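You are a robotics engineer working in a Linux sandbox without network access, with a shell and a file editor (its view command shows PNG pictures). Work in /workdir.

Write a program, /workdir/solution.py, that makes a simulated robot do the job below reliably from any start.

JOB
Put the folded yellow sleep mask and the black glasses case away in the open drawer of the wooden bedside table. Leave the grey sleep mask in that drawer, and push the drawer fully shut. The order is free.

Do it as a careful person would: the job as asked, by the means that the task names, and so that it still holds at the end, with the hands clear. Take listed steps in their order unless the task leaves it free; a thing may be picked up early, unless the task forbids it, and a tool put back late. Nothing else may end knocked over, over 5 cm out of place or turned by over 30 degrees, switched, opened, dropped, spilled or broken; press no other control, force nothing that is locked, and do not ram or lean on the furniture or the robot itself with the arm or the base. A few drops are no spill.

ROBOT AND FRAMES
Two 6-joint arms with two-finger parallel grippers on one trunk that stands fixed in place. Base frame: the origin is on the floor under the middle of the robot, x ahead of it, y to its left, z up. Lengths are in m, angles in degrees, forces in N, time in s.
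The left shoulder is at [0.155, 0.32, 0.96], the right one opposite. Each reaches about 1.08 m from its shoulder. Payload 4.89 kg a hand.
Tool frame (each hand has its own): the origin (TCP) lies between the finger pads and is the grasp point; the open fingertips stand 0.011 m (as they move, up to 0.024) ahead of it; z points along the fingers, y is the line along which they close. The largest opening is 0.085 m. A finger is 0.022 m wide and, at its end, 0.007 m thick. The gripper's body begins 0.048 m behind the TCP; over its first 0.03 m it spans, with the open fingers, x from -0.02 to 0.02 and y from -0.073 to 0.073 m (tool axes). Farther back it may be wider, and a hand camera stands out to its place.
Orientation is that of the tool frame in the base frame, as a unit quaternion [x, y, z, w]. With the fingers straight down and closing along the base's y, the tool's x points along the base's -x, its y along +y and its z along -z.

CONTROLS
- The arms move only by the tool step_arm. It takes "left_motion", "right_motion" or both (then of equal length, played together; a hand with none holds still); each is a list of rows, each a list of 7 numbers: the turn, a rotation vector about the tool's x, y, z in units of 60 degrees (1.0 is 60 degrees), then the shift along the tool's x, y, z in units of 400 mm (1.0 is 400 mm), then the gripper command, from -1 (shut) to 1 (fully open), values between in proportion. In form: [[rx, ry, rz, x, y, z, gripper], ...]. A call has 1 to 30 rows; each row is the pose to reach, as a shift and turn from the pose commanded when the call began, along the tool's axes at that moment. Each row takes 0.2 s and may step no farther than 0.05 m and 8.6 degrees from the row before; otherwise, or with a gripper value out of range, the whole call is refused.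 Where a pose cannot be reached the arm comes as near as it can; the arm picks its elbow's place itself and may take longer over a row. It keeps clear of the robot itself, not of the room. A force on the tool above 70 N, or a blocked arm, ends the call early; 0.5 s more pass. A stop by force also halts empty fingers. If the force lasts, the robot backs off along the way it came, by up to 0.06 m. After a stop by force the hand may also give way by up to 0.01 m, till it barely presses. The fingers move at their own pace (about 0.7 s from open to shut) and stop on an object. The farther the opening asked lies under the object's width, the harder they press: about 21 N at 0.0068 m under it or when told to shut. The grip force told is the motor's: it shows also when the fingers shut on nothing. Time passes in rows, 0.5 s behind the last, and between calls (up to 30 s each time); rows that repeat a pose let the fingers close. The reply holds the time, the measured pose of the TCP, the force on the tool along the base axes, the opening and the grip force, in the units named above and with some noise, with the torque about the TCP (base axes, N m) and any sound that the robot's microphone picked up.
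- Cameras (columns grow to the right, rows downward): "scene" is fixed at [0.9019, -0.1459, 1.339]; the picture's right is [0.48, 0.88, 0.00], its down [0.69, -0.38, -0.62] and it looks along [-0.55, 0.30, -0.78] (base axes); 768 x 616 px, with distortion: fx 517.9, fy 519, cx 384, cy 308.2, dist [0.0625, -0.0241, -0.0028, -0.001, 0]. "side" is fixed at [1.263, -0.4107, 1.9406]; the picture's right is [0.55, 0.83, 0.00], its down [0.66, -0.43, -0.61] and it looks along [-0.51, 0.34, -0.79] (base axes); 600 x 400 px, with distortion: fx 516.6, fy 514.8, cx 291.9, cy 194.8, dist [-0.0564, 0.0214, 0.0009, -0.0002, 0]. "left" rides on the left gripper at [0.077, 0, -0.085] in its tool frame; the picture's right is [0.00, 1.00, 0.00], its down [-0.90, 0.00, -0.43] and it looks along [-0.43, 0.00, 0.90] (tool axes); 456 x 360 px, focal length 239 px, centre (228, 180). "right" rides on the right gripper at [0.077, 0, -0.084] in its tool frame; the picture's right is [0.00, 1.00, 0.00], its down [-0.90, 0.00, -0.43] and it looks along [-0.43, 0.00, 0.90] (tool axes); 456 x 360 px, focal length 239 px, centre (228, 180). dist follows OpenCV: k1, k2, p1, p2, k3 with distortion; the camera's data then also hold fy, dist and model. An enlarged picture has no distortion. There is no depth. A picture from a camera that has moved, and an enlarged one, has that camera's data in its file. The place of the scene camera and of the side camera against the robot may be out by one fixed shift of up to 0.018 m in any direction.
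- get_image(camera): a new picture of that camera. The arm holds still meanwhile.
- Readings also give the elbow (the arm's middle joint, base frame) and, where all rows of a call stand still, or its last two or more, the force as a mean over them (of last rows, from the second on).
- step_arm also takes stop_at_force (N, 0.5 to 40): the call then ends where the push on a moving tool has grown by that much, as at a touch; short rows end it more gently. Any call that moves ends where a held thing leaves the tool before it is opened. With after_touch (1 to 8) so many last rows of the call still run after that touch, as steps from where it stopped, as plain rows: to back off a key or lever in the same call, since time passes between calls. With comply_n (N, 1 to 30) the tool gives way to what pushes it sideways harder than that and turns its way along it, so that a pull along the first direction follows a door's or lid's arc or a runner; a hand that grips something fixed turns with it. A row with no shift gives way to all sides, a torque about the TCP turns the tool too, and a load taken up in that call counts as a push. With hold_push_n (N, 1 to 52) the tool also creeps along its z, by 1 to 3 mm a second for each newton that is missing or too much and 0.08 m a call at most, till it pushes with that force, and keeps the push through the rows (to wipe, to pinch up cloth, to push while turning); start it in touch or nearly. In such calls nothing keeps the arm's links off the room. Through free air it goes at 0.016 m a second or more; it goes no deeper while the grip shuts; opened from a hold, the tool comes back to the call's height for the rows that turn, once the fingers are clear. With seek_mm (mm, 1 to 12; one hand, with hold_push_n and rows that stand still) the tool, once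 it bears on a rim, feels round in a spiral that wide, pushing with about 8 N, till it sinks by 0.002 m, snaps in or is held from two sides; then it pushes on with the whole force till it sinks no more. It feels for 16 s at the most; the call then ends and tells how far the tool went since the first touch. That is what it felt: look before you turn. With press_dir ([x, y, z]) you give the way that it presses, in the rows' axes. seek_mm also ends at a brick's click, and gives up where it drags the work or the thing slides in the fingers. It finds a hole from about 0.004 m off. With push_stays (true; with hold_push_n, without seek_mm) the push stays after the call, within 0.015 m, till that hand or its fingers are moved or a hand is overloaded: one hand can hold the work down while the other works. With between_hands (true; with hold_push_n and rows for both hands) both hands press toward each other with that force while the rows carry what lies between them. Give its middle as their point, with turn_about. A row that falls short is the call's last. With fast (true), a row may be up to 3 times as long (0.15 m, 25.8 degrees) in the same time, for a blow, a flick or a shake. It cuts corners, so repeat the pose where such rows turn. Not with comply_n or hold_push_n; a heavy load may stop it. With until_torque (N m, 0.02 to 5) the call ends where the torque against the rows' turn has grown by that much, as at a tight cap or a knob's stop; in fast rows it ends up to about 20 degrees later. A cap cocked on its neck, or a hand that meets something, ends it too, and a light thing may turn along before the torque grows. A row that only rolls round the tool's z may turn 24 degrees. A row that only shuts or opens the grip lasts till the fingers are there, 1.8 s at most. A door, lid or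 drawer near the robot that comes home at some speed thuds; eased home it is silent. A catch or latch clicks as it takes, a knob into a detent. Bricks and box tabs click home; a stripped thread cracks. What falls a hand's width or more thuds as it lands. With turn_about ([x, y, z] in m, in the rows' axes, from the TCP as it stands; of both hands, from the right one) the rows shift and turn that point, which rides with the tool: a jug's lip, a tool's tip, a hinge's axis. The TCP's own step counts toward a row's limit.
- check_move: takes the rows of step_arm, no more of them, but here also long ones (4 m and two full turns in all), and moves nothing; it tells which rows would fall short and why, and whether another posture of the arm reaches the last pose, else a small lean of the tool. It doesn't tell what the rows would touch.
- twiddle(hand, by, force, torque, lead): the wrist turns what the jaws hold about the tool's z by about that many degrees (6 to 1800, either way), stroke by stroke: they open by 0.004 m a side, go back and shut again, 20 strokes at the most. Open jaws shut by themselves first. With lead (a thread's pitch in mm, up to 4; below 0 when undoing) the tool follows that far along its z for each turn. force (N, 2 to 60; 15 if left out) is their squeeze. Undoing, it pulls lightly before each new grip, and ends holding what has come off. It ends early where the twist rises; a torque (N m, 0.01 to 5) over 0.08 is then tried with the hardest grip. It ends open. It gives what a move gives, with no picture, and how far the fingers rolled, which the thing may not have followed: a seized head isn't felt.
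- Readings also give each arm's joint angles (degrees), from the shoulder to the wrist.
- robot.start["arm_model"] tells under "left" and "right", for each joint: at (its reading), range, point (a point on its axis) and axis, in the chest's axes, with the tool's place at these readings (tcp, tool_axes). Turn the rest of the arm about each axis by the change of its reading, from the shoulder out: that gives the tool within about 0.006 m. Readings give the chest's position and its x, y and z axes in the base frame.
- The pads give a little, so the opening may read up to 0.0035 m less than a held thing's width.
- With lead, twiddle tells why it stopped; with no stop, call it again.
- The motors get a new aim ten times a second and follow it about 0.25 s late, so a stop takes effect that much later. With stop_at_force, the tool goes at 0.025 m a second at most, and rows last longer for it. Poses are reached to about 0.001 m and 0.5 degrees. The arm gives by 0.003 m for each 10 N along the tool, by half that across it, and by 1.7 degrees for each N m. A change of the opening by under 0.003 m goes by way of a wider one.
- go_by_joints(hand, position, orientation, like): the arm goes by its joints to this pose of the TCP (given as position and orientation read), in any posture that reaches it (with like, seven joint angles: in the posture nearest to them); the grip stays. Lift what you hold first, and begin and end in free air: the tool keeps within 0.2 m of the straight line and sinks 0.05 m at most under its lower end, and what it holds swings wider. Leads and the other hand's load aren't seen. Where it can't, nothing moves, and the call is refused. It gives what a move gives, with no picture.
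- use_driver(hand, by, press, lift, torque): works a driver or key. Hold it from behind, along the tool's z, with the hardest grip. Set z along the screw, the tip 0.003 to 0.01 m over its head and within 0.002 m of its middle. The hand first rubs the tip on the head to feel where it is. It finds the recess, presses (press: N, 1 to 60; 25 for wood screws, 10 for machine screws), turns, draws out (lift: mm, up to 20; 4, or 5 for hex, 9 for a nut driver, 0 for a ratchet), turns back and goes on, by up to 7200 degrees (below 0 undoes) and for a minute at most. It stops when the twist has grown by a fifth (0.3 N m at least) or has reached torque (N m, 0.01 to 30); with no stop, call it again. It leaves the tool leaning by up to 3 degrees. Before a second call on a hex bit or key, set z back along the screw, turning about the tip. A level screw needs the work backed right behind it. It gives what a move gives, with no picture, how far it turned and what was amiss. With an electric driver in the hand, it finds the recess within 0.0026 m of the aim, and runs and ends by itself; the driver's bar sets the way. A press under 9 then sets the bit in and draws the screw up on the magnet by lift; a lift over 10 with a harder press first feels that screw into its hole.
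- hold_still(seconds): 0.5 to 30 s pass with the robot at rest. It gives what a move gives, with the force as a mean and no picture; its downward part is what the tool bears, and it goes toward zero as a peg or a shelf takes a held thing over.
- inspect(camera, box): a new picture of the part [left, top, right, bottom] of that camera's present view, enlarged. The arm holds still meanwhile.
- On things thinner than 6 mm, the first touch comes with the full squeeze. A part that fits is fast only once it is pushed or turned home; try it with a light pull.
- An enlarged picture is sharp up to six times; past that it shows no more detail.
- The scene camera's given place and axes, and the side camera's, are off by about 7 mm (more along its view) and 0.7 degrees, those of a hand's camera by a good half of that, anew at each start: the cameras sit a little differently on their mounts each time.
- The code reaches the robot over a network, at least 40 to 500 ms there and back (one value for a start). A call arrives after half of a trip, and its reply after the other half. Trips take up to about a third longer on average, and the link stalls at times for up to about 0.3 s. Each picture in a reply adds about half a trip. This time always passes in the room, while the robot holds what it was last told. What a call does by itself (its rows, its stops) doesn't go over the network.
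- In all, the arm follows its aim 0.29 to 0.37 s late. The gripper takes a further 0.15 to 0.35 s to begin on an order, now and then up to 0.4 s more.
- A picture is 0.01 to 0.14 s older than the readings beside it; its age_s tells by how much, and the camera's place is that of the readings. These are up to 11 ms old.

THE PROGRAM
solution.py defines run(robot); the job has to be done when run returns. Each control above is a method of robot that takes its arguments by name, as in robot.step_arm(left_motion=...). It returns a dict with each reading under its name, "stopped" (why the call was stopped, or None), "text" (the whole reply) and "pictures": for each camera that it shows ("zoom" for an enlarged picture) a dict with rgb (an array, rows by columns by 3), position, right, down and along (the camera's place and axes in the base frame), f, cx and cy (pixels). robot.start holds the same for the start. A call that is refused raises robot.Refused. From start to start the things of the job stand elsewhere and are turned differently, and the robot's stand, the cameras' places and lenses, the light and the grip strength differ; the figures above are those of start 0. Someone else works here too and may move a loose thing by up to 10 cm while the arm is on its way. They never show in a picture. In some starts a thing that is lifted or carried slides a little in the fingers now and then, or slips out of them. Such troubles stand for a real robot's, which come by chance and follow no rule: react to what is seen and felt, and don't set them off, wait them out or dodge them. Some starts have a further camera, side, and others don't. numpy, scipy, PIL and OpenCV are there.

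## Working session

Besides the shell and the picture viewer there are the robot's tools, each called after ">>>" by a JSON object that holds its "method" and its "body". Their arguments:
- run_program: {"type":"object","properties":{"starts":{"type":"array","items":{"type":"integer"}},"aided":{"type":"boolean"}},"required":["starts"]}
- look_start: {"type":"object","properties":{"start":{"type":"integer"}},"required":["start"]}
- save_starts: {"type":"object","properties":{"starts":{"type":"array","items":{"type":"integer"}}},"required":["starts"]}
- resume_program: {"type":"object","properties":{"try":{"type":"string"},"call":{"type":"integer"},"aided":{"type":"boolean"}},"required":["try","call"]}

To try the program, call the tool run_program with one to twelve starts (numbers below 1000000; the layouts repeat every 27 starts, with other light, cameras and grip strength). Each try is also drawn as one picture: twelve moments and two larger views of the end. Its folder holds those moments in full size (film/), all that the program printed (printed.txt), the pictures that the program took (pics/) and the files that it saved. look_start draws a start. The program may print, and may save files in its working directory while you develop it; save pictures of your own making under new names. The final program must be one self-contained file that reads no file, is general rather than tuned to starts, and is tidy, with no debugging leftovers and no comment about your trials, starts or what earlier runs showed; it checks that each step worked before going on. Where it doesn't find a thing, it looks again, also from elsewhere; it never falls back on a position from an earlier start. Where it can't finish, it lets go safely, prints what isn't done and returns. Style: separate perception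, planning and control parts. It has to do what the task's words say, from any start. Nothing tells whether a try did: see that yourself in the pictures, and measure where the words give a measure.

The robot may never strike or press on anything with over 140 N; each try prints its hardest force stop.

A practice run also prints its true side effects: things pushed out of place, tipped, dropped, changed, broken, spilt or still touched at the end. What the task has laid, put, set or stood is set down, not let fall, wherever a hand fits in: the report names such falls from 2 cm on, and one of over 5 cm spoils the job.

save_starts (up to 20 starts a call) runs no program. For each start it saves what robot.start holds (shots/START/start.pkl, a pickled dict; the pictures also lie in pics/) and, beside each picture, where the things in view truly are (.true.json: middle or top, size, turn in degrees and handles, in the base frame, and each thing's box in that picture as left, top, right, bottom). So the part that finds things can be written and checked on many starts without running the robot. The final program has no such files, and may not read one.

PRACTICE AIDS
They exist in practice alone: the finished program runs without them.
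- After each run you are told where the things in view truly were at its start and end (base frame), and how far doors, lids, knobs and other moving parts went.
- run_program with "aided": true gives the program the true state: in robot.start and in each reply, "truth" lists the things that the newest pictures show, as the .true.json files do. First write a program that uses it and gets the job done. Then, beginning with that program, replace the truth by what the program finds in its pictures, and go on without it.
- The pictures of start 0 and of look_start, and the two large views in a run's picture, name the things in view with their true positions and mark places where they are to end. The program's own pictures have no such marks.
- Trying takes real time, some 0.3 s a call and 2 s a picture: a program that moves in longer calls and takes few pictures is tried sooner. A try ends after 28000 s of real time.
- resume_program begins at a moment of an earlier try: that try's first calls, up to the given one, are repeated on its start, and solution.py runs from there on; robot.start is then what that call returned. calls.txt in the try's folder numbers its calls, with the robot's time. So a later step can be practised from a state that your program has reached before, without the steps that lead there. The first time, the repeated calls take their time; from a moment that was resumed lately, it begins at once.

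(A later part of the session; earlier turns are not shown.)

```bash
cd /workdir && wc -l parts/*.py dev/*.py && cat dev/build.sh dev/hooks.py && cat parts/0_models.py
```

```text
  192 parts/0_models.py
  394 parts/1_perception.py
  233 parts/2_planning.py
  354 parts/3_control.py
   10 dev/common.py
   28 dev/e1.py
   16 dev/e2.py
   14 dev/e3.py
   44 dev/e4.py
   22 dev/e5.py
   28 dev/e6.py
   27 dev/fit2.py
   52 dev/fitmodel.py
   25 dev/geo.py
   54 dev/hooks.py
   58 dev/lib0.py
   17 dev/mont.py
   53 dev/opt1.py
    7 dev/rm.py
   12 dev/sol.py
   14 dev/stat1.py
   23 dev/stat2.py
    8 dev/t_coarse.py
   13 dev/t_fing.py
    8 dev/t_kin.py
   15 dev/t_pad.py
   29 dev/t_pad2.py
   20 dev/t_plan.py
   14 dev/t_things.py
   13 dev/x1.py
 1797 total
#!/bin/bash
cd /workdir; cat parts/[0-9]_*.py > solution.py; [ "$1" = final ] || cat dev/hooks.py >> solution.py; python3 -m py_compile solution.py && wc -l solution.py


# ---- development only: log and record ----
import pickle as _pk, time as _tm
_REC=[]; _S={}
class _Spy:
    def __init__(s,r): s._r=r; s.start=r.start; s.Refused=r.Refused; s.truth=r.start.get('truth'); s.n=0
    def __getattr__(s,k):
        f=getattr(s._r,k)
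        def g(**kw):
            r=f(**kw); s.n+=1
            if k=='step_arm':
                h='left' if 'left_motion' in kw else 'right'; T=_S['job'].table; p=np.array(r[h+'_position'])
                print('   [%d] %.1f %s n=%d %s T=%s w=%.4f F=%s %s %s'%(s.n,r['time'],h[0],len(kw[h+'_motion']),{a[:4]:b for a,b in kw.items() if 'motion' not in a} or '',np.round(T.from_base(p) if T else p,4).tolist(),r[h+'_grip_width'],r[h+'_contact_force'],(r['stopped'] or '')[:70],[l for l in r['text'].split('\n') if 'heard' in l] or ''))
            if k=='get_image': s.truth=r.get('truth')
            return r
        return g
def _tt(name,T):
    for t in _S['spy'].truth or []:
        if t['name']==name:
            p=T.from_base(t['centre']); return 'TRUE %s yaw %s tilt %s z %s'%(np.round(p,4).tolist(),'yaw' in t and round(wrap(t['yaw']-T.yaw),1),t.get('tilt'),t.get('foot_top_z',t.get('top_z')))
    return ''
_view=Job.view
def _v(self,camera):
    v=_view(self,camera); T=self.table
    _REC.append(dict(cam=camera,picture=v.picture,hands={h:tuple(a.state) for h,a in self.arms.items()},corr=self.arms[camera].correction if camera in HANDS else np.zeros(6),table=T and (T.x,T.y,T.yaw,T.slide),truth=_S['spy'].truth,caller=__import__('sys')._getframe(1).f_code.co_name,n=_S['spy'].n,load=camera in HANDS and self.arms[camera].load and self.arms[camera].load.thing.name))
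    if _REC[-1]['load']: print('  in hand',len(_REC)-1,_tt(_REC[-1]['load'],T))
    return v
Job.view=_v
_ft=find_thing
def find_thing(thing,view,table,area):
    sc,sp=_ft(thing,view,table,area)
    if sc>0.3 or area not in(TABLE_TOP,BED): print('  find',len(_REC)-1,thing.name,'%.2f'%sc,sp and np.round(sp,4).tolist(),_tt(thing.name,table))
    return sc,sp
_mc=measure_case
def measure_case(*a):
    r=_mc(*a); print('  measure_case',np.round(r,4).tolist()); return r
_mt=measure_table
def measure_table(view,rough):
    r=_mt(view,rough); tr=[(t['top'],t['yaw']) for t in _S['spy'].truth or [] if t['name']=='bedside drawer' and 'top' in t]
    print('  measure_table',len(_REC)-1,r and (np.round([r[0].x,r[0].y,r[0].yaw,r[0].slide],4).tolist(),np.round(r[1]*1e3,1).tolist(),tr and ('err',np.round((r[0].from_base(tr[0][0])[:2]+[0.012,0])*1e3,1).tolist())))
    return r
_fT=find_table
def find_table(v):
    r=_fT(v); print('  find_table',round(r[0].x,3),round(r[0].y,3),r[0].yaw,'%.2f'%r[1]); return r
_ji=Job.__init__
def _j(self,robot): _S['job']=self; self.table=None; _ji(self,robot)
Job.__init__=_j
_run=run
def run(robot):
    _S['spy']=_Spy(robot); _REC.clear(); t0=_tm.process_time()
    try: _run(_S['spy'])
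    finally:
        _pk.dump(_REC,open('rec.pkl','wb')); print('cpu %.0f s'%(_tm.process_time()-t0))
"""Put the yellow sleep mask and the glasses case into the bedside drawer and push it shut.

Lengths are in metres, angles in degrees.  The table frame (u, v, z) has its origin on the floor
under the middle of the top's front edge; u points into the table and v to its left.  The pose of
a hand is (x, y, z, yaw, lean) in the base frame, see tool_axes().  A box is (low corner, high
corner) written as six numbers.
"""
from collections import namedtuple
from itertools import product

import cv2
import numpy as np
from scipy.optimize import least_squares, minimize
from scipy.spatial.transform import Rotation

# ======================================================================================
# Shapes of the furniture, the things and the robot
# ======================================================================================

TOP_Z, TOP_DEPTH, TOP_HALF = 0.4725, 0.380, 0.241
POST_Z = 0.485
PANEL_U, PANEL_THICK, PANEL_HALF, PANEL_Z = 0.0115, 0.016, 0.200, 0.413     # the drawer's front
SIDE_INNER, SIDE_OUTER, SIDE_Z = 0.172, 0.183, 0.405                        # its side walls
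DRAWER_Z, DRAWER_DEPTH = 0.307, 0.315                                       # its floor
BED_Z, BED_EDGE = 0.490, -0.29

LOW_ROOM = np.array([[-0.02, -0.265, 0, 0.40, 0.265, POST_Z],               # table
                     [-2.0, -2.0, 0, 0.42, BED_EDGE, BED_Z]])               # bed
TALL_ROOM = np.array([[0.415, -2.0, 0, 1.0, 2.0, 2.5],                      # wall
                      [0.385, 0.27, 0.5, 1.0, 0.45, 0.72],                  # wall socket
                      [0.30, -2.0, 0, 1.0, -0.28, 1.2],                     # headboard
                      [-0.6, 0.82, 0, 1.0, 2.0, 1.2]])                      # desk
TRUNK = np.array([[-0.15, -0.56, 0.73, 0.16, 0.56, 0.81],                   # in the base frame
                  [-0.09, -0.09, 0, 0.09, 0.09, 0.75],
                  [-0.15, -0.04, 0, 0.04, 0.04, 1.6]])

HANDS = ("left", "right")
ARM_BASE = {"left": np.array([0.06, 0.42, 0.96]), "right": np.array([0.06, -0.42, 0.96])}
ARM_SIDE = {"left": -1, "right": 1}
UPPER_ARM, FOREARM, WRIST_ASIDE, WRIST_LINK, WRIST_TO_TCP = 0.425, 0.392, 0.134, 0.100, 0.242
FULL_OPEN = 0.085

Thing = namedtuple("Thing", "name outline height")
Spot = namedtuple("Spot", "u v z yaw")      # where a thing lies; z is the height of its support


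def rounded_rectangle(length, width, radius):
    angles = np.radians(np.arange(7.5, 360, 15))
    around = np.c_[np.cos(angles), np.sin(angles)]
    return np.sign(around) * [length / 2 - radius, width / 2 - radius] + radius * around


# A folded mask is measured from the point on its strap where it is pinched, x toward its tip.
MASK_OUTLINE = np.array([[-0.035, -0.042], [-0.035, 0.042], [-0.015, 0.048], [0.010, 0.050],
                         [0.035, 0.040], [0.055, 0.025], [0.071, 0.0], [0.055, -0.025],
                         [0.035, -0.040], [0.010, -0.048], [-0.015, -0.047]])
STRAP_WIDTH = 0.014
CASE_WIDTH = 0.064
CASE = Thing("glasses case", rounded_rectangle(0.159, CASE_WIDTH, 0.027), 0.040)
YELLOW_MASK = Thing("yellow sleep mask", MASK_OUTLINE, 0.018)
GREY_MASK = Thing("grey sleep mask", MASK_OUTLINE, 0.018)


def turn(yaw):
    """Rotation about the vertical."""
    c, s = np.cos(np.radians(yaw)), np.sin(np.radians(yaw))
    return np.array([[c, -s, 0], [s, c, 0], [0, 0, 1]])


def wrap(angle, period=360):
    return (angle + period / 2) % period - period / 2


def tool_axes(yaw, lean):
    """Axes (columns) of a hand that points down with its camera side toward the heading `yaw`.

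    A positive `lean` tips the fingers away from the camera side.
    """
    yaw, lean = np.radians(np.broadcast_arrays(yaw, lean))
    ahead = np.stack([np.cos(yaw), np.sin(yaw), 0 * yaw], -1)
    down = np.array([0, 0, -1.0])
    c, s = np.cos(lean)[..., None], np.sin(lean)[..., None]
    x, z = c * ahead + s * down, c * down - s * ahead
    return np.stack([x, np.cross(z, x), z], -1)


def fingertip(opening):
    """How far the fingertips stand ahead of the TCP."""
    return np.sqrt(0.0575 ** 2 - (opening / 2 - 0.0055) ** 2) - 0.033


def finger_boxes(opening):
    """Fingers and knuckles in the tool frame."""
    tip, y = fingertip(opening), opening / 2
    knuckle = np.interp(opening, [0, 0.03, 0.068, FULL_OPEN], [0.064, 0.067, 0.070, 0.076])
    one = np.array([[-0.011, y, tip - 0.04, 0.011, y + 0.012, tip],
                    [-0.019, y, -0.06, 0.019, y + 0.018, tip - 0.036],
                    [-0.015, 0.03, -0.095, 0.015, knuckle, tip - 0.04]])
    return np.vstack([one, one * [1, -1, 1, 1, -1, 1]])


def box_points(boxes, levels=2):
    """Points on the four edges of each box that run along z."""
    return np.array([list(product(b[0::3], b[1::3], np.linspace(b[2], b[5], levels)))
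                     for b in np.asarray(boxes)])


def hand_points(opening):
    """Points on the outside of a hand, in the tool frame."""
    body = [[-0.039, -0.039, -0.2, 0.039, 0.039, -0.10],
            [-0.056, -0.018, -0.122, -0.035, 0.018, -0.083],
            [0.066, -0.013, -0.116, 0.100, 0.013, -0.083]]
    return box_points(np.vstack([finger_boxes(opening), body]), 6).reshape(-1, 3)


class Table:
    """The bedside table's place in the base frame and how far its drawer stands open."""

    def __init__(self, x, y, yaw, slide):
        self.x, self.y, self.yaw, self.slide = x, y, yaw, slide
        self.front = PANEL_U + PANEL_THICK - slide      # u of the inside of the drawer's front

    def to_base(self, points):
        return np.asarray(points, float) @ turn(self.yaw).T + [self.x, self.y, 0]

    def from_base(self, points):
        return (np.asarray(points, float) - [self.x, self.y, 0]) @ turn(self.yaw)

    def pose(self, u, v, z, yaw, lean=0.0):
        """The hand pose(s) in the base frame for values given in the table frame."""
        pose = np.stack(np.broadcast_arrays(u, v, z, yaw + self.yaw, lean), -1).astype(float)
        pose[..., :3] = self.to_base(pose[..., :3])
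        return pose

    def boxes(self):
        """The solid parts, in the table frame."""
        back = self.front + DRAWER_DEPTH
        parts = [[0, -TOP_HALF, 0.454, TOP_DEPTH, TOP_HALF, TOP_Z],
                 [0.012, -0.22, 0.42, TOP_DEPTH, 0.22, 0.454],
                 [self.front - PANEL_THICK, -PANEL_HALF, 0.29, self.front, PANEL_HALF, PANEL_Z],
                 [self.front, SIDE_INNER, 0.3, back, SIDE_OUTER, SIDE_Z],
                 [self.front, -SIDE_OUTER, 0.3, back, -SIDE_INNER, SIDE_Z]]
        parts += [[u - 0.027, v - 0.027, 0, u + 0.027, v + 0.027, POST_Z]
                  for u, v in product((0.01, 0.37), (-0.236, 0.236))]
        return np.array(parts)

    def holds_in_drawer(self, spot):
        return spot.z == DRAWER_Z and spot.u > self.front and abs(spot.v) < SIDE_INNER


Posture = namedtuple("Posture", "centres radii roll heading slack")
HAND_SPHERES = np.array([[0, 0, -0.175, 0.044], [0, 0, -0.125, 0.044],     # centre and radius
                         [0.083, 0, -0.099, 0.022], [-0.04, 0, -0.1, 0.025],
                         [0, 0.05, -0.06, 0.03], [0, -0.05, -0.06, 0.03],
                         [0, 0.045, -0.01, 0.018], [0, -0.045, -0.01, 0.018]])


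def arm_posture(hand, poses):
    """The elbow-up posture for each pose.

    Returns the centres and radii of spheres that cover the arm (the hand's come last), the roll
    of the last joint, and the slack that is left to the limits of reach and joints.
    """
    poses = np.atleast_2d(poses)
    tcp, axes = poses[:, :3], tool_axes(poses[:, 3], poses[:, 4])
    along, base, side, up = axes[..., 2], ARM_BASE[hand], ARM_SIDE[hand], np.array([0, 0, 1.0])
    wrist = tcp - WRIST_TO_TCP * along
    out = wrist - base
    radius = np.maximum(np.hypot(out[:, 0], out[:, 1]), WRIST_ASIDE)
    heading = np.arctan2(out[:, 1], out[:, 0]) - side * np.arcsin(WRIST_ASIDE / radius)
    radial = np.c_[np.cos(heading), np.sin(heading), 0 * heading]
    link = np.cross(along, np.cross(up, radial))
    link /= np.linalg.norm(link, axis=1, keepdims=True)
    aside = side * np.cross(up, radial)
    end = wrist - WRIST_LINK * link - WRIST_ASIDE * aside       # of the forearm
    span = np.linalg.norm(end - base, axis=1)
    cosine = (UPPER_ARM ** 2 + span ** 2 - FOREARM ** 2) / (2 * UPPER_ARM * span)
    outward = ((end - base) * radial).sum(1)
    lift = np.arctan2(outward, end[:, 2] - base[2]) - np.arccos(np.clip(cosine, -1, 1))
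    elbow = base + UPPER_ARM * (np.sin(lift)[:, None] * radial + np.cos(lift)[:, None] * up)
    roll = np.degrees(np.arctan2((link * axes[..., 1]).sum(1), -(link * axes[..., 0]).sum(1)))
    slack = np.min([UPPER_ARM + FOREARM - 0.004 - span, outward - 0.14,
                    (170 - abs(roll)) * 0.002, (106 - np.degrees(lift)) * 0.002], axis=0)
    limbs = [(base + 0.138 * aside, elbow + 0.138 * aside, 0.06, 7), (elbow, end, 0.05, 8),
             (end - 0.02 * aside, end + WRIST_ASIDE * aside, 0.043, 4),
             (wrist - 0.115 * link, wrist, 0.043, 3),
             (wrist - 0.015 * along, wrist + 0.02 * along, 0.042, 2)]
    centres = [a + (b - a) * t for a, b, _, n in limbs for t in np.linspace(0, 1, n)]
    centres += [tcp + axes @ sphere[:3] for sphere in HAND_SPHERES]
    radii = [r for _, _, r, n in limbs for _ in range(n)] + list(HAND_SPHERES[:, 3])
    return Posture(np.stack(centres, 1), np.array(radii), roll, np.degrees(heading), slack)
```

```bash
cd /workdir && cat parts/1_perception.py
```

```text
# ======================================================================================
# Perception
# ======================================================================================

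class Camera:
    """A pinhole camera with OpenCV's lens distortion."""

    def __init__(self, picture, correction=np.zeros(6)):
        """`correction` is a shift and a rotation vector in the camera's own axes."""
        axes = np.stack([picture["right"], picture["down"], picture["along"]], 1)
        self.origin = np.asarray(picture["position"]) + axes @ correction[:3]
        self.axes = axes @ Rotation.from_rotvec(correction[3:]).as_matrix()
        self.focal = np.array([picture["f"], picture.get("fy", picture["f"])])
        self.centre = np.array([picture["cx"], picture["cy"]])
        self.lens = picture.get("dist")

    def depth(self, points):
        return (points - self.origin) @ self.axes[:, 2]

    def project(self, points):
        local = (points - self.origin) @ self.axes
        flat = local[..., :2] / np.maximum(local[..., 2:], 1e-3)
        if self.lens is not None:
            k1, k2, p1, p2, k3 = self.lens
            x, y = flat[..., 0], flat[..., 1]
            r2 = np.minimum(x * x + y * y, 1.5)
            radial = 1 + r2 * (k1 + r2 * (k2 + r2 * k3))
            flat = np.stack([x * radial + 2 * p1 * x * y + p2 * (r2 + 2 * x * x),
                             y * radial + 2 * p2 * x * y + p1 * (r2 + 2 * y * y)], -1)
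        return np.clip(flat * self.focal + self.centre, -1e4, 1e4)


HandState = namedtuple("HandState", "position axes pose opening")


def sample(image, pixels):
    """The image's values at the pixels; zero outside of it."""
    grid = (pixels - 0.5).astype(np.float32).reshape(-1, pixels.shape[-2], 2)
    values = cv2.remap(image, grid, None, cv2.INTER_LINEAR)
    return values.reshape(pixels.shape[:-1] + image.shape[2:])


def fill_hull(image, pixels, value):
    hull = cv2.convexHull(np.round((pixels - 0.5) * 16).astype(np.int32))
    cv2.fillConvexPoly(image, hull, value, shift=4)


class View:
    """A picture, its camera, and the part of it that the robot does not cover."""

    def __init__(self, name, picture, hands, correction=np.zeros(6)):
        self.picture, self.hand = picture, hands.get(name)
        self.camera = Camera(picture, correction)
        self.rgb = cv2.GaussianBlur(picture["rgb"].astype(np.float32), (0, 0), 0.7)
        self.log_rgb = np.log(self.rgb + 12)
        self.free = np.zeros(self.rgb.shape[:2], np.float32)
        self.free[3:-3, 3:-3] = 1
        for hand, state in hands.items():
            if hand == name:
                self._cover_fingers(state)
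            else:
                self._cover_arm(arm_posture(hand, state.pose))

    def _cover_fingers(self, state):
        self.free[-20:] = 0
        for corners in box_points(finger_boxes(state.opening)):
            fill_hull(self.free, self.camera.project(corners @ state.axes.T + state.position), 0)

    def _cover_arm(self, posture):
        centres = posture.centres[0]
        for pixel, depth, radius in zip(self.camera.project(centres), self.camera.depth(centres),
                                        posture.radii):
            if depth > radius:
                size = int((radius + 0.015) * self.camera.focal[0] / depth)
                cv2.circle(self.free, (int(pixel[0]), int(pixel[1])), size, 0, -1)

    def shows(self, table, points):
        """Which points of the table frame are in sight."""
        eye = table.from_base(self.camera.origin)
        seen = sample(self.free, self.camera.project(table.to_base(points))) > 0.99
        rays = np.where(abs(points - eye) < 1e-9, 1e-9, points - eye)
        for box in table.boxes():
            near, far = (box[:3] + 0.001 - eye) / rays, (box[3:] - 0.001 - eye) / rays
            enter, leave = np.minimum(near, far).max(-1), np.maximum(near, far).min(-1)
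            seen &= (enter > leave) | (enter > 1) | (leave < 0)
        return seen


def ramp(value, middle, half_width):
    """A soft yes (+1) or no (-1) to `value` > `middle`."""
    return np.clip((value - middle) / half_width, -1, 1)


def warmth(rgb):
    """High for wood, near zero for anything black or grey."""
    return (rgb[..., 0] - rgb[..., 2]) / (rgb[..., 0] + rgb[..., 2] + 10)


def redness(rgb):
    return 1 - (rgb[..., 1] + 3) / (rgb[..., 0] + 3)


def best_match(layers, paint, yaws, radius, cell, allowed=True):
    """Slide and turn a pattern over maps; returns (score, row, column, yaw) of the best fit.

    `paint(x, y)` gives one weight image for each layer from coordinates in the pattern's frame.
    """
    steps = np.arange(-round(radius / cell), round(radius / cell) + 1) * cell
    rows, columns = np.meshgrid(steps, steps, indexing="ij")
    best = (-np.inf, 0, 0, 0)
    for yaw in yaws:
        c, s = np.cos(np.radians(yaw)), np.sin(np.radians(yaw))
        kernels = paint(c * rows + s * columns, c * columns - s * rows)
        score = sum(cv2.filter2D(np.float32(layer), -1, np.float32(kernel),
                                 borderType=cv2.BORDER_CONSTANT)
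                    for layer, kernel in zip(layers, kernels))
        score = np.where(allowed, score, -np.inf)
        best = max(best, (score.max(), *np.unravel_index(score.argmax(), score.shape), yaw))
    return best


def unit(weights):
    return weights / weights.sum()


# ---- The table -----------------------------------------------------------------------

def find_table(views):
    """Rough place of the table: a wooden top with a drawer's outline standing out in front."""
    cell, slide, middle = 0.01, 0.2, 0.1
    xs, ys = np.arange(0, 1.4, cell), np.arange(-1.2, 1.2, cell)
    layers = np.zeros((5, len(xs), len(ys)))
    for view, (layer, z) in product(views, ((1, TOP_Z), (3, PANEL_Z))):
        pixels = view.camera.project(np.stack(np.meshgrid(xs, ys, [z], indexing="ij"), -1)[:, :, 0])
        rgb, free = sample(cv2.blur(view.rgb, (3, 3)), pixels), sample(view.free, pixels)
        seen = cv2.erode(free, np.ones((3, 3))) > 0.99
        wood = np.minimum(ramp(warmth(rgb), 0.42, 0.1), ramp(-redness(rgb), -0.42, 0.04))
        glow = np.log(np.maximum(rgb[..., 0] - rgb[..., 2], 0) + 15)
        slope = np.array(np.gradient(glow)) * seen
        trust = 1.0 if view.hand else 0.4
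        layers[layer:layer + 2] += trust * slope / (np.hypot(*slope) + 0.1)
        if z == TOP_Z:
            layers[0] += trust * wood * seen

    def paint(x, y):
        u = x + middle
        top = (u > 0) & (u < TOP_DEPTH) & (abs(y) < TOP_HALF)
        drawer = (u > PANEL_U - slide) & (u < 0.1) & (abs(y) < 0.19)
        kernels = [0.3 * unit(top)]
        for shape, part, weight in ((top, 1, 1.0), (drawer, u < -0.02, 0.5)):
            slope = np.array(np.gradient(cv2.GaussianBlur(np.float32(shape), (0, 0), 0.8))) * part
            kernels += list(weight * slope / np.hypot(*slope).sum())
        return kernels

    score, row, column, yaw = best_match(layers, paint, range(-120, 121, 3), 0.4, cell)
    x, y, _ = [xs[row], ys[column], 0] - middle * turn(yaw)[:, 0]
    return Table(x, y, yaw, slide), score


def edge_samples(segments, spacing):
    """Points along the segments, each paired with a point a little farther on: (n, 2, 3)."""
    pairs = []
    for a, b in np.array(segments, float):
        length = np.linalg.norm(b - a)
        points = np.linspace(a, b, max(2, round(length / spacing)))
        pairs.append(np.stack([points, points + 0.001 * (b - a) / length], 1))
    return np.vstack(pairs)


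def mirrored(segments):
    """The segments and their mirror images, which keep the same side on their left."""
    return list(segments) + [np.multiply([b, a], [1, -1, 1]) for a, b in segments]


# Seen from above, the table's edges have the brighter wood on their left.
BODY_EDGES = edge_samples(mirrored([
    [(0, 0.2, TOP_Z), (0, 0.005, TOP_Z)],
    [(0.33, TOP_HALF, TOP_Z), (0.05, TOP_HALF, TOP_Z)],
    [(TOP_DEPTH, 0.005, TOP_Z), (TOP_DEPTH, 0.19, TOP_Z)],
    [(-0.025, SIDE_OUTER, SIDE_Z), (-0.14, SIDE_OUTER, SIDE_Z)]]), 0.008)
PANEL_EDGES = edge_samples(mirrored([
    [(PANEL_U, 0.19, PANEL_Z), (PANEL_U, 0.025, PANEL_Z)],
    [(PANEL_U + PANEL_THICK, 0.005, PANEL_Z), (PANEL_U + PANEL_THICK, 0.165, PANEL_Z)]]), 0.012)
PAD_EDGES = edge_samples(mirrored([
    [(0.0105, 0.0440, 0.009), (0.0105, 0.0480, 0.009)],
    [(0.0105, 0.0495, 0.006), (0.0105, 0.0495, 0.001)],
    [(0.006, 0.0425, 0.011), (-0.006, 0.0425, 0.011)],
    [(-0.0103, 0.0425, 0.002), (-0.0103, 0.0425, -0.022)]]), 0.001)


def edge_pixels(camera, pairs):
    """Pixels of edge samples and the picture's unit normals toward the edges' left."""
    pixels = camera.project(pairs)
    step = pixels[..., 1, :] - pixels[..., 0, :]
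    step /= np.linalg.norm(step, axis=-1, keepdims=True) + 1e-9
    return pixels[..., 0, :], step[..., ::-1] * [1, -1]


def edge_strength(view, pixels, normals, one_sided):
    """The step in colour across edges; if `one_sided`, only a step up toward the left counts."""
    step = sample(view.log_rgb, pixels + normals) - sample(view.log_rgb, pixels - normals)
    return step[..., 0] if one_sided else np.linalg.norm(step, axis=-1) / 1.7


def edge_support(view, camera, pairs, one_sided):
    strength = edge_strength(view, *edge_pixels(camera, pairs), one_sided)
    return np.tanh(strength / 0.3).mean(-1)


def snap_to_edges(view, camera, pairs, one_sided):
    """Where the picture's edges run near the samples: (which have one, pixels, normals)."""
    pixels, normals = edge_pixels(camera, pairs)
    offsets = np.arange(-3, 3.01, 0.125)
    strength = edge_strength(view, pixels + offsets[:, None, None] * normals, normals, one_sided)
    found = (strength.max(0) > 0.08) & (abs(offsets[strength.argmax(0)]) < 3)
    peak = np.maximum(strength - 0.7 * strength.max(0), 0) + 1e-9
    return found, pixels + (offsets @ peak / peak.sum(0))[:, None] * normals, normals


def measure_table(view, rough):
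    """Fit the table, its drawer and the hand camera's seat to the edges in a view from above.

    The open finger pads tie the camera to the hand.  Returns (table, camera correction), or None
    if the picture does not bear the fit out.
    """
    pads = PAD_EDGES @ view.hand.axes.T + view.hand.position
    given = Camera(view.picture)
    shifts = np.array(list(product(*[np.arange(-0.009, 0.009, 0.0005)] * 2, (-0.004, 0, 0.004))))
    support = edge_support(view, given, pads - (shifts @ given.axes.T)[:, None, None], False)
    correction = np.r_[shifts[support.argmax()], 0, 0, 0]
    camera = Camera(view.picture, correction)

    body = BODY_EDGES[view.shows(rough, BODY_EDGES[:, 0])]
    if len(body) < 30:
        return None
    moves = np.array(list(product(*[np.arange(-0.036, 0.037, 0.002)] * 2, [0])))
    yaws = rough.yaw + np.arange(-6, 7)
    support = np.array([edge_support(view, camera, moves[:, None, None] + Table(
        rough.x, rough.y, yaw, 0).to_base(body), True) for yaw in yaws])
    best_yaw, best_move = np.unravel_index(support.argmax(), support.shape)
    table = Table(*(moves[best_move, :2] + [rough.x, rough.y]), yaws[best_yaw], rough.slide)
    slides = np.arange(0.03, 0.28, 0.001)
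    panels = table.to_base(PANEL_EDGES - slides[:, None, None, None] * [1, 0, 0])
    slide = slides[edge_support(view, camera, panels, True).argmax()]

    def model(values):
        table = Table(*values[:4])
        edges = np.vstack([BODY_EDGES, PANEL_EDGES - [table.slide, 0, 0]])
        return table, Camera(view.picture, values[4:]), edges

    values = np.r_[table.x, table.y, table.yaw, slide, correction]
    likely_seat = np.repeat([0.004, 0.005], 3)
    for _ in range(3):
        table, camera, edges = model(values)
        in_sight = view.shows(table, edges[:, 0])
        found, targets, normals = map(np.concatenate, zip(
            snap_to_edges(view, camera, table.to_base(edges), True),
            snap_to_edges(view, camera, pads, False)))
        used = found & np.r_[in_sight, np.ones(len(pads), bool)]

        def misses(values):
            table, camera, edges = model(values)
            pixels = camera.project(np.vstack([table.to_base(edges[:, 0]), pads[:, 0]]))
            return ((pixels - targets) * normals).sum(1)

        def residuals(values):
            softened = np.arcsinh(misses(values)[used] / 0.3) * 0.3
            return np.r_[softened / 2, values[4:] / likely_seat]

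        values = least_squares(residuals, values, x_scale="jac").x
    agrees = (used & (abs(misses(values)) < 1.2))[:len(edges)]
    on_panel = np.arange(len(edges)) >= len(BODY_EDGES)
    for part in (on_panel, ~on_panel):
        if agrees[part].sum() < max(15, 0.5 * in_sight[part].sum()):
            return None
    return Table(*values[:4]), values[4:]


# ---- The loose things ------------------------------------------------------------------

Area = namedtuple("Area", "u_low u_high v_low v_high z")       # where to look for a thing
TABLE_TOP = Area(0.0, TOP_DEPTH, -TOP_HALF, TOP_HALF, TOP_Z)
BED = Area(-0.75, 0.30, -0.80, BED_EDGE, BED_Z)


def drawer_floor(table):
    return Area(table.front, 0.03, -SIDE_INNER, SIDE_INNER, DRAWER_Z)


def around(spot, reach):
    return Area(spot.u - reach, spot.u + reach, spot.v - reach, spot.v + reach, spot.z)


def outside_by(outline, x, y):
    """How far points lie outside of a convex outline; negative inside."""
    sides = np.roll(outline, -1, 0) - outline
    normals = sides[:, ::-1] * [1, -1] / np.linalg.norm(sides, axis=1, keepdims=True)
    offsets = (normals * outline).sum(1)
    normals, offsets = normals * np.sign(offsets)[:, None], abs(offsets)
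    return (np.stack([x, y], -1) @ normals.T - offsets).max(-1)


def colour_cue(thing, rgb, on_wood):
    """Per pixel, from -1 to 1: does it have the thing's colour?"""
    if thing is YELLOW_MASK:
        yellowness = (rgb[..., 1] - rgb[..., 2]) / (rgb[..., 1] + rgb[..., 2] + 10)
        return np.minimum(ramp(yellowness, 0.14, 0.05), ramp(-redness(rgb), -0.22, 0.05))
    if on_wood:
        return ramp(-warmth(rgb), -0.33, 0.1)
    return ramp(-rgb.max(-1), -55, 15)


def pattern(thing, x, y):
    """Weights for the colour cue and the darkness cue; a perfect match scores 1."""
    outside = outside_by(thing.outline, x, y)
    body, ring = np.clip(-outside / 0.003, 0, 1), np.clip(2 - abs(outside - 0.01) / 0.004, 0, 1)
    if thing is CASE:
        return [0.5 * unit(body) - 0.5 * unit(ring)]
    strap = np.clip((STRAP_WIDTH / 2 - abs(y)) / 0.003, 0, 1) * (outside < 0)
    cloth = body * np.clip((abs(y) - STRAP_WIDTH / 2) / 0.003, 0, 1)
    beside = cloth * (abs(y) < 1.5 * STRAP_WIDTH)
    return [0.35 * unit(cloth) - 0.35 * unit(ring), 0.15 * unit(strap) - 0.15 * unit(beside)]


def find_thing(thing, view, table, area):
    """The best match for a thing lying in the area: (score up to 1, spot)."""
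    cell, margin = (0.002 if area.u_high - area.u_low < 0.3 else 0.004), 0.1
    us = np.arange(area.u_low - margin, area.u_high + margin, cell)
    vs = np.arange(area.v_low - margin, area.v_high + margin, cell)
    z = area.z + (0.02 if thing is CASE else 0.014)
    points = np.stack(np.meshgrid(us, vs, [z], indexing="ij"), -1)[:, :, 0]
    seen = view.shows(table, points)
    if not seen.any():
        return 0.0, None
    rgb = sample(view.rgb, view.camera.project(table.to_base(points)))
    light = np.log(rgb.sum(-1) + 30)
    strap_size = round(2 * STRAP_WIDTH / cell)
    darkness = cv2.morphologyEx(light, cv2.MORPH_BLACKHAT, np.ones((strap_size, strap_size)))
    layers = [colour_cue(thing, rgb, area.z != BED_Z) * seen, ramp(darkness, 0.35, 0.25) * seen]
    allowed = np.zeros_like(seen)
    allowed[round(margin / cell):-round(margin / cell), round(margin / cell):-round(margin / cell)] = 1

    def match(yaws):
        return best_match(layers, lambda x, y: pattern(thing, x, y), yaws, margin, cell, allowed)

    yaw = match(range(0, 180 if thing is CASE else 360, 10))[3]
    score, row, column, yaw = match(range(yaw - 6, yaw + 7, 2))
    return score, Spot(us[row], vs[column], area.z, yaw)


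def case_surface():
    """Points on the glasses case, about its middle."""
    rise = np.radians(np.linspace(-90, 90, 9))
    return np.vstack([np.c_[rounded_rectangle(0.159 - 2 * shrink, CASE_WIDTH - 2 * shrink,
                                              0.027 - shrink), np.full(24, z)]
                      for shrink, z in zip(0.018 * (1 - np.cos(rise)), 0.02 * np.sin(rise))])


CASE_SURFACE = case_surface()


def fit_case_outline(view, place, start, steps):
    """Adjust values until the case, put by `place(values)`, covers the grey part of the view.

    Returns the values and how well the outline agrees, from -1 to 1.
    """
    cue = colour_cue(CASE, view.rgb, True) * view.free

    def covered(values):
        image = np.zeros(cue.shape, np.uint8)
        fill_hull(image, view.camera.project(place(values)), 1)
        return image > 0

    simplex = np.vstack([start, start + np.diag(steps)])
    values = minimize(lambda values: -cue[covered(values)].sum(dtype=float), start,
                      method="Nelder-Mead",
                      options=dict(initial_simplex=simplex, xatol=1e-2, fatol=1, maxfev=250)).x
    inside = covered(values)
    ring = (cv2.dilate(np.uint8(inside), np.ones((21, 21))) > 0) & ~inside
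    return values, (cue[inside].sum() / (view.free[inside].sum() + 1)
                    - cue[ring].sum() / (view.free[ring].sum() + 1)) / 2


def measure_case(view, table, spot):
    """The spot of the lying case, corrected for the slant at which a near camera sees it."""
    def place(values):
        u, v, yaw = values
        return table.to_base(CASE_SURFACE @ turn(yaw).T + [u, v, spot.z + CASE.height / 2])

    (u, v, yaw), _ = fit_case_outline(view, place, np.array([spot.u, spot.v, spot.yaw]),
                                      [0.004, 0.004, 3])
    return Spot(u, v, spot.z, yaw)
```

```bash
cd /workdir && cat parts/2_planning.py
```

```text
# ======================================================================================
# Planning
# ======================================================================================

TRAVEL_Z = 0.58         # an empty hand passes over everything at this height
CARRY_Z = 0.545         # a held thing just clears the table's posts at this one
ENTRY_RISE = 0.025      # height over its place at which a thing is eased under the table's top
CAMERA_SEAT = np.array([0.077, 0, -0.085])
DIRECTIONS = np.array([turn(angle)[:2, 0] for angle in range(0, 360, 10)])

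# How each thing is taken: height of the TCP over the support, opening at which it is let go, and
# how much its outline may give against a wall.
Handling = namedtuple("Handling", "height release give")
HANDLING = {CASE.name: Handling(0.0265, 0.076, 0.0), YELLOW_MASK.name: Handling(0.032, 0.070, 0.008)}
PINCH_HEIGHT = 0.0165

# A thing in the hand: its outline about the TCP (x toward the camera side), the height of the TCP
# over the support when it is set down, and the lean at which it is level.
Load = namedtuple("Load", "thing outline height lean")
Grasp = namedtuple("Grasp", "hand pose load")
Places = namedtuple("Places", "poses entries merits extents")


def raised(pose, by):
    return pose + [0, 0, by, 0, 0]


def at_height(pose, z):
    return raised(pose, z - pose[2])


def laid_out(outline, u, v, yaw):
    return outline @ turn(yaw)[:2, :2].T + [u, v]


def extent(points):
    """How far the points reach in each of the DIRECTIONS."""
    return (points @ DIRECTIONS.T).max(-2)


def gap_between(extent_a, extent_b):
    return (-extent_a - np.roll(extent_b, len(DIRECTIONS) // 2, -1)).max(-1)


def distance_to_boxes(points, boxes):
    beyond = np.maximum(boxes[:, :3] - points[..., None, :], points[..., None, :] - boxes[:, 3:])
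    return (np.linalg.norm(np.maximum(beyond, 0), axis=-1) + np.minimum(beyond.max(-1), 0)).min(-1)


def interpolate(hand, start, goals, step):
    """Poses along straight lines, turning the way that keeps the last joint within its range."""
    path = [start]
    for goal in goals:
        ends = arm_posture(hand, [path[-1], goal])
        swing = np.diff(ends.heading - ends.roll)[0]
        change = goal - path[-1]
        change[3] = swing + wrap(change[3] - swing)
        count = int(max(np.linalg.norm(change[:3]) / step, np.hypot(*change[3:]) / 7.5)) + 1
        path += list(path[-1] + np.outer(np.arange(1, count + 1) / count, change))
    return np.array(path[1:])


class Planner:
    """Chooses poses and paths, given the table, the hands' poses and what the drawer holds."""

    def __init__(self, table, poses, contents):
        self.table, self.poses, self.contents = table, poses, contents

    def leeway(self, hand, poses, mind_other_arm=True):
        """For each pose, the least of its margins to the arm's limits and to the surroundings."""
        arm = arm_posture(hand, poses)
        in_room, links = self.table.from_base(arm.centres), slice(-len(HAND_SPHERES))
        margins = [arm.slack,
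                   (distance_to_boxes(in_room, TALL_ROOM) - arm.radii - 0.005).min(1),
                   (distance_to_boxes(in_room, LOW_ROOM) - arm.radii - 0.005)[:, links].min(1),
                   (distance_to_boxes(arm.centres, TRUNK) - arm.radii - 0.02).min(1)]
        if mind_other_arm:
            other = HANDS[1 - HANDS.index(hand)]
            margins.append(self._apart(arm, arm_posture(other, self.poses[other])) - 0.04)
        return np.min(margins, axis=0)

    @staticmethod
    def _apart(postures, other):
        """Distance from each of the postures to the single posture of the other arm."""
        between = np.linalg.norm(postures.centres[:, :, None] - other.centres[0], axis=-1)
        return (between - postures.radii[:, None] - other.radii).min((1, 2))

    def effort(self, hand, poses):
        """A rough measure of the way from the hand's pose to each of the poses."""
        poses = np.atleast_2d(poses)
        roll = arm_posture(hand, poses).roll - arm_posture(hand, self.poses[hand]).roll
        return np.linalg.norm(poses[:, :3] - self.poses[hand][:3], axis=1) + abs(roll) / 300

    def route(self, hand, goal, lowest):
        """Waypoints to the goal that cross over at `lowest` or higher; None if there is no way."""
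        start = self.poses[hand]
        if np.hypot(*(goal - start)[:2]) < 0.015 and abs(wrap(goal - start)[3:]).max() < 12:
            return [goal]
        first, last = (at_height(pose, max(pose[2], lowest)) for pose in (start, goal))
        detours = [[], [np.r_[first[:3], last[3:]]], [np.r_[last[:3], first[3:]]]]
        middle = (first + last)[:2] / 2 - ARM_BASE[hand][:2]
        for radius, z in product((0.55, 0.45, 0.65), (max(first[2], last[2]), 0.85)):
            hub = np.r_[ARM_BASE[hand][:2] + radius * middle / np.linalg.norm(middle), z]
            detours.append([np.r_[hub, first[3], 0], np.r_[hub, last[3], 0]])
        needed = min(self.leeway(hand, [start, goal]).min() - 0.003, 0)
        for detour in detours:
            waypoints = [first, *detour, last, goal]
            if self.leeway(hand, interpolate(hand, start, waypoints, 0.03)).min() >= needed:
                return waypoints
        return None

    def _cheapest(self, hand, poses, costs):
        """Of the poses that the hand can get to with room to spare, the one that costs least."""
        leeway = self.leeway(hand, poses)
        costs = costs + 0.3 * self.effort(hand, poses) - 10 * np.minimum(leeway, 0.04)
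        return next((poses[i] for i in np.argsort(costs)
                     if leeway[i] > 0 and self.route(hand, poses[i], TRAVEL_Z)), None)

    def lookout(self, hand, eye, toward_front=0):
        """A pose that puts the camera at `eye`, looking down or that far toward the front."""
        yaws = np.arange(0, 360, 15)
        leans = -12 + toward_front * np.cos(np.radians(yaws))
        tcp = eye - tool_axes(yaws, leans) @ CAMERA_SEAT
        poses = self.table.pose(*tcp.T, yaws, leans)
        return self._cheapest(hand, poses, 0.3 * np.sin(np.radians(yaws)) ** 2)

    def rest(self, hand):
        """A pose in which this arm is out of the other's way; None if it has no way to one."""
        other = HANDS[1 - HANDS.index(hand)]
        work = [self.table.pose(u, v, z, 0)[:3] for u, v, z in (
            *product((-0.25, 0.05, 0.3), (-0.2, 0.2), (0.4, 0.7)), (-0.35, -0.45, 0.55))]
        busy = arm_posture(other, np.c_[work, np.zeros((len(work), 2))])
        poses = np.array([[*(ARM_BASE[hand] + radius * turn(heading)[:, 0])[:2], 0.88,
                           heading + 180, 0]
                          for heading, radius in product(range(-80, 81, 10), (0.38, 0.48))])
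        apart = [self._apart(busy, arm_posture(hand, pose)).min() for pose in poses]
        return self._cheapest(hand, poses, -10 * np.minimum(apart, 0.15))

    def places(self, load):
        """The better ways to set the load down in the drawer (table frame).

        The hand must fit through the drawer's opening; the load may end up under the top.
        """
        table, handling = self.table, HANDLING[load.thing.name]
        u, v = (grid.ravel() for grid in np.meshgrid(np.arange(table.front + 0.03, -0.03, 0.003),
                                                     np.arange(-0.13, 0.131, 0.005)))
        shift = np.c_[u, v] @ DIRECTIONS.T
        z = DRAWER_Z + load.height
        found = []
        for yaw in range(0, 360, 4):
            hand = hand_points(handling.release) @ tool_axes(yaw, load.lean).T + [0, 0, z]
            thing = laid_out(load.outline, 0, 0, yaw)
            low, high = thing.min(0) + handling.give, thing.max(0) - handling.give
            sunk = hand[hand[:, 2] < PANEL_Z + 0.01, :2]
            front, right = np.minimum(sunk.min(0), low)
            left = max(sunk[:, 1].max(), high[1])
            back = hand[hand[:, 2] < TOP_Z + 0.01, 0].max()
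            entry_front = min(hand[hand[:, 2] < PANEL_Z + 0.01 - ENTRY_RISE, 0].min(), low[0])
            entry_back = max(back, high[0])
            entry = np.minimum(u, (table.front - entry_front - entry_back) / 2)
            room = np.min([u + front - table.front, -u - back, v + right + SIDE_INNER,
                           SIDE_INNER - v - left, -entry - entry_back], axis=0)
            reach, fingers = shift + extent(thing), shift + extent(hand[hand[:, 2] < z, :2])
            gap = np.full(len(u), 0.01)
            for other, spot in self.contents.values():
                there = extent(laid_out(other.outline, spot.u, spot.v, spot.yaw))
                gap = np.minimum(gap, gap_between(np.maximum(reach, fingers), there))
                if other is CASE:
                    room = np.minimum(room, gap_between(fingers, there) + 0.005)
            merit = 3 * np.minimum(room, 0.009) + np.minimum(room, 0.016) + gap
            best = [i for i in np.argsort(-merit)[:60:3] if room[i] > 0.004]
            found.append((table.pose(u[best], v[best], z, yaw, load.lean),
                          table.pose(entry[best], v[best], z + ENTRY_RISE, yaw, load.lean),
                          merit[best], reach[best]))
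        return Places(*map(np.concatenate, zip(*found)))

    def best_place(self, hand, load, places=None):
        """(merit, entry pose, final pose) for setting the load down; None if it can't be done."""
        places = places or self.places(load)
        merits = places.merits
        if load.thing is CASE and YELLOW_MASK.name not in self.contents:
            later = self.places(Load(YELLOW_MASK, MASK_OUTLINE, HANDLING[YELLOW_MASK.name].height, 0))
            good = np.argsort(-later.merits)[:400]
            gaps = np.array([gap_between(one, later.extents[good]) for one in places.extents])
            if gaps.size:
                merits = merits + (later.merits[good] + np.minimum(gaps, 0.01)).max(1) - 0.06
        for i in np.argsort(-merits):
            entry, pose = places.entries[i], places.poses[i]
            if self.leeway(hand, [at_height(entry, CARRY_Z), entry, pose], False).min() > 0.005:
                return merits[i], entry, pose
        return None

    def grasp_pose(self, thing, spot, flip, lean):
        height = HANDLING[thing.name].height if thing is CASE else PINCH_HEIGHT
        return self.table.pose(spot.u, spot.v, spot.z + height, spot.yaw + flip, lean)

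    def grasp(self, thing, spot, hands):
        """The best grasp from which the thing can also be set down; None if there is none."""
        for leans in ((0,), (-8, 8), (-15, 15), (-22, 22)):
            options = []
            for hand, flip, lean in product(hands, (0, 180), leans):
                pose = self.grasp_pose(thing, spot, flip, lean)
                leeway = self.leeway(hand, [pose, raised(pose, 0.09)], False).min()
                load = Load(thing, laid_out(thing.outline, 0, 0, flip), HANDLING[thing.name].height, lean)
                place = leeway > 0 and self.best_place(hand, load)
                if place:
                    leeway = min(leeway, self.leeway(hand, place[2], False)[0] + 0.02, 0.05)
                    worth = place[0] + 0.3 * leeway - 0.003 * self.effort(hand, pose)[0]
                    options.append((worth, Grasp(hand, pose, load)))
            if options:
                return max(options, key=lambda option: option[0])[1]
        return None

    def push_pose(self, v, slide, short_by=0.0):
        """Shut fingers against the drawer's front, leaning more as it nears the table's top."""
        lean = 30 * np.clip(1 - slide / 0.2, 0, 1)
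        lead = fingertip(0) * np.sin(np.radians(lean)) + 0.011 * np.cos(np.radians(lean))
        return self.table.pose(PANEL_U - slide - lead - short_by, v, PANEL_Z - 0.003, 180, lean)

    def push(self):
        """(hand, v) for pushing the drawer shut; None if no hand can."""
        options = []
        for hand, v in product(HANDS, (-0.12, -0.06, 0.06, 0.12)):
            start = self.push_pose(v, self.table.slide, 0.025)
            poses = [at_height(start, TRAVEL_Z), start]
            poses += [self.push_pose(v, slide) for slide in np.linspace(self.table.slide, 0, 8)]
            leeway = self.leeway(hand, poses, False).min()
            if leeway > 0:
                worth = min(leeway, 0.04) - 0.05 * abs(v) - 0.02 * self.effort(hand, start)[0]
                options.append((worth, hand, v))
        return max(options)[1:] if options else None
```

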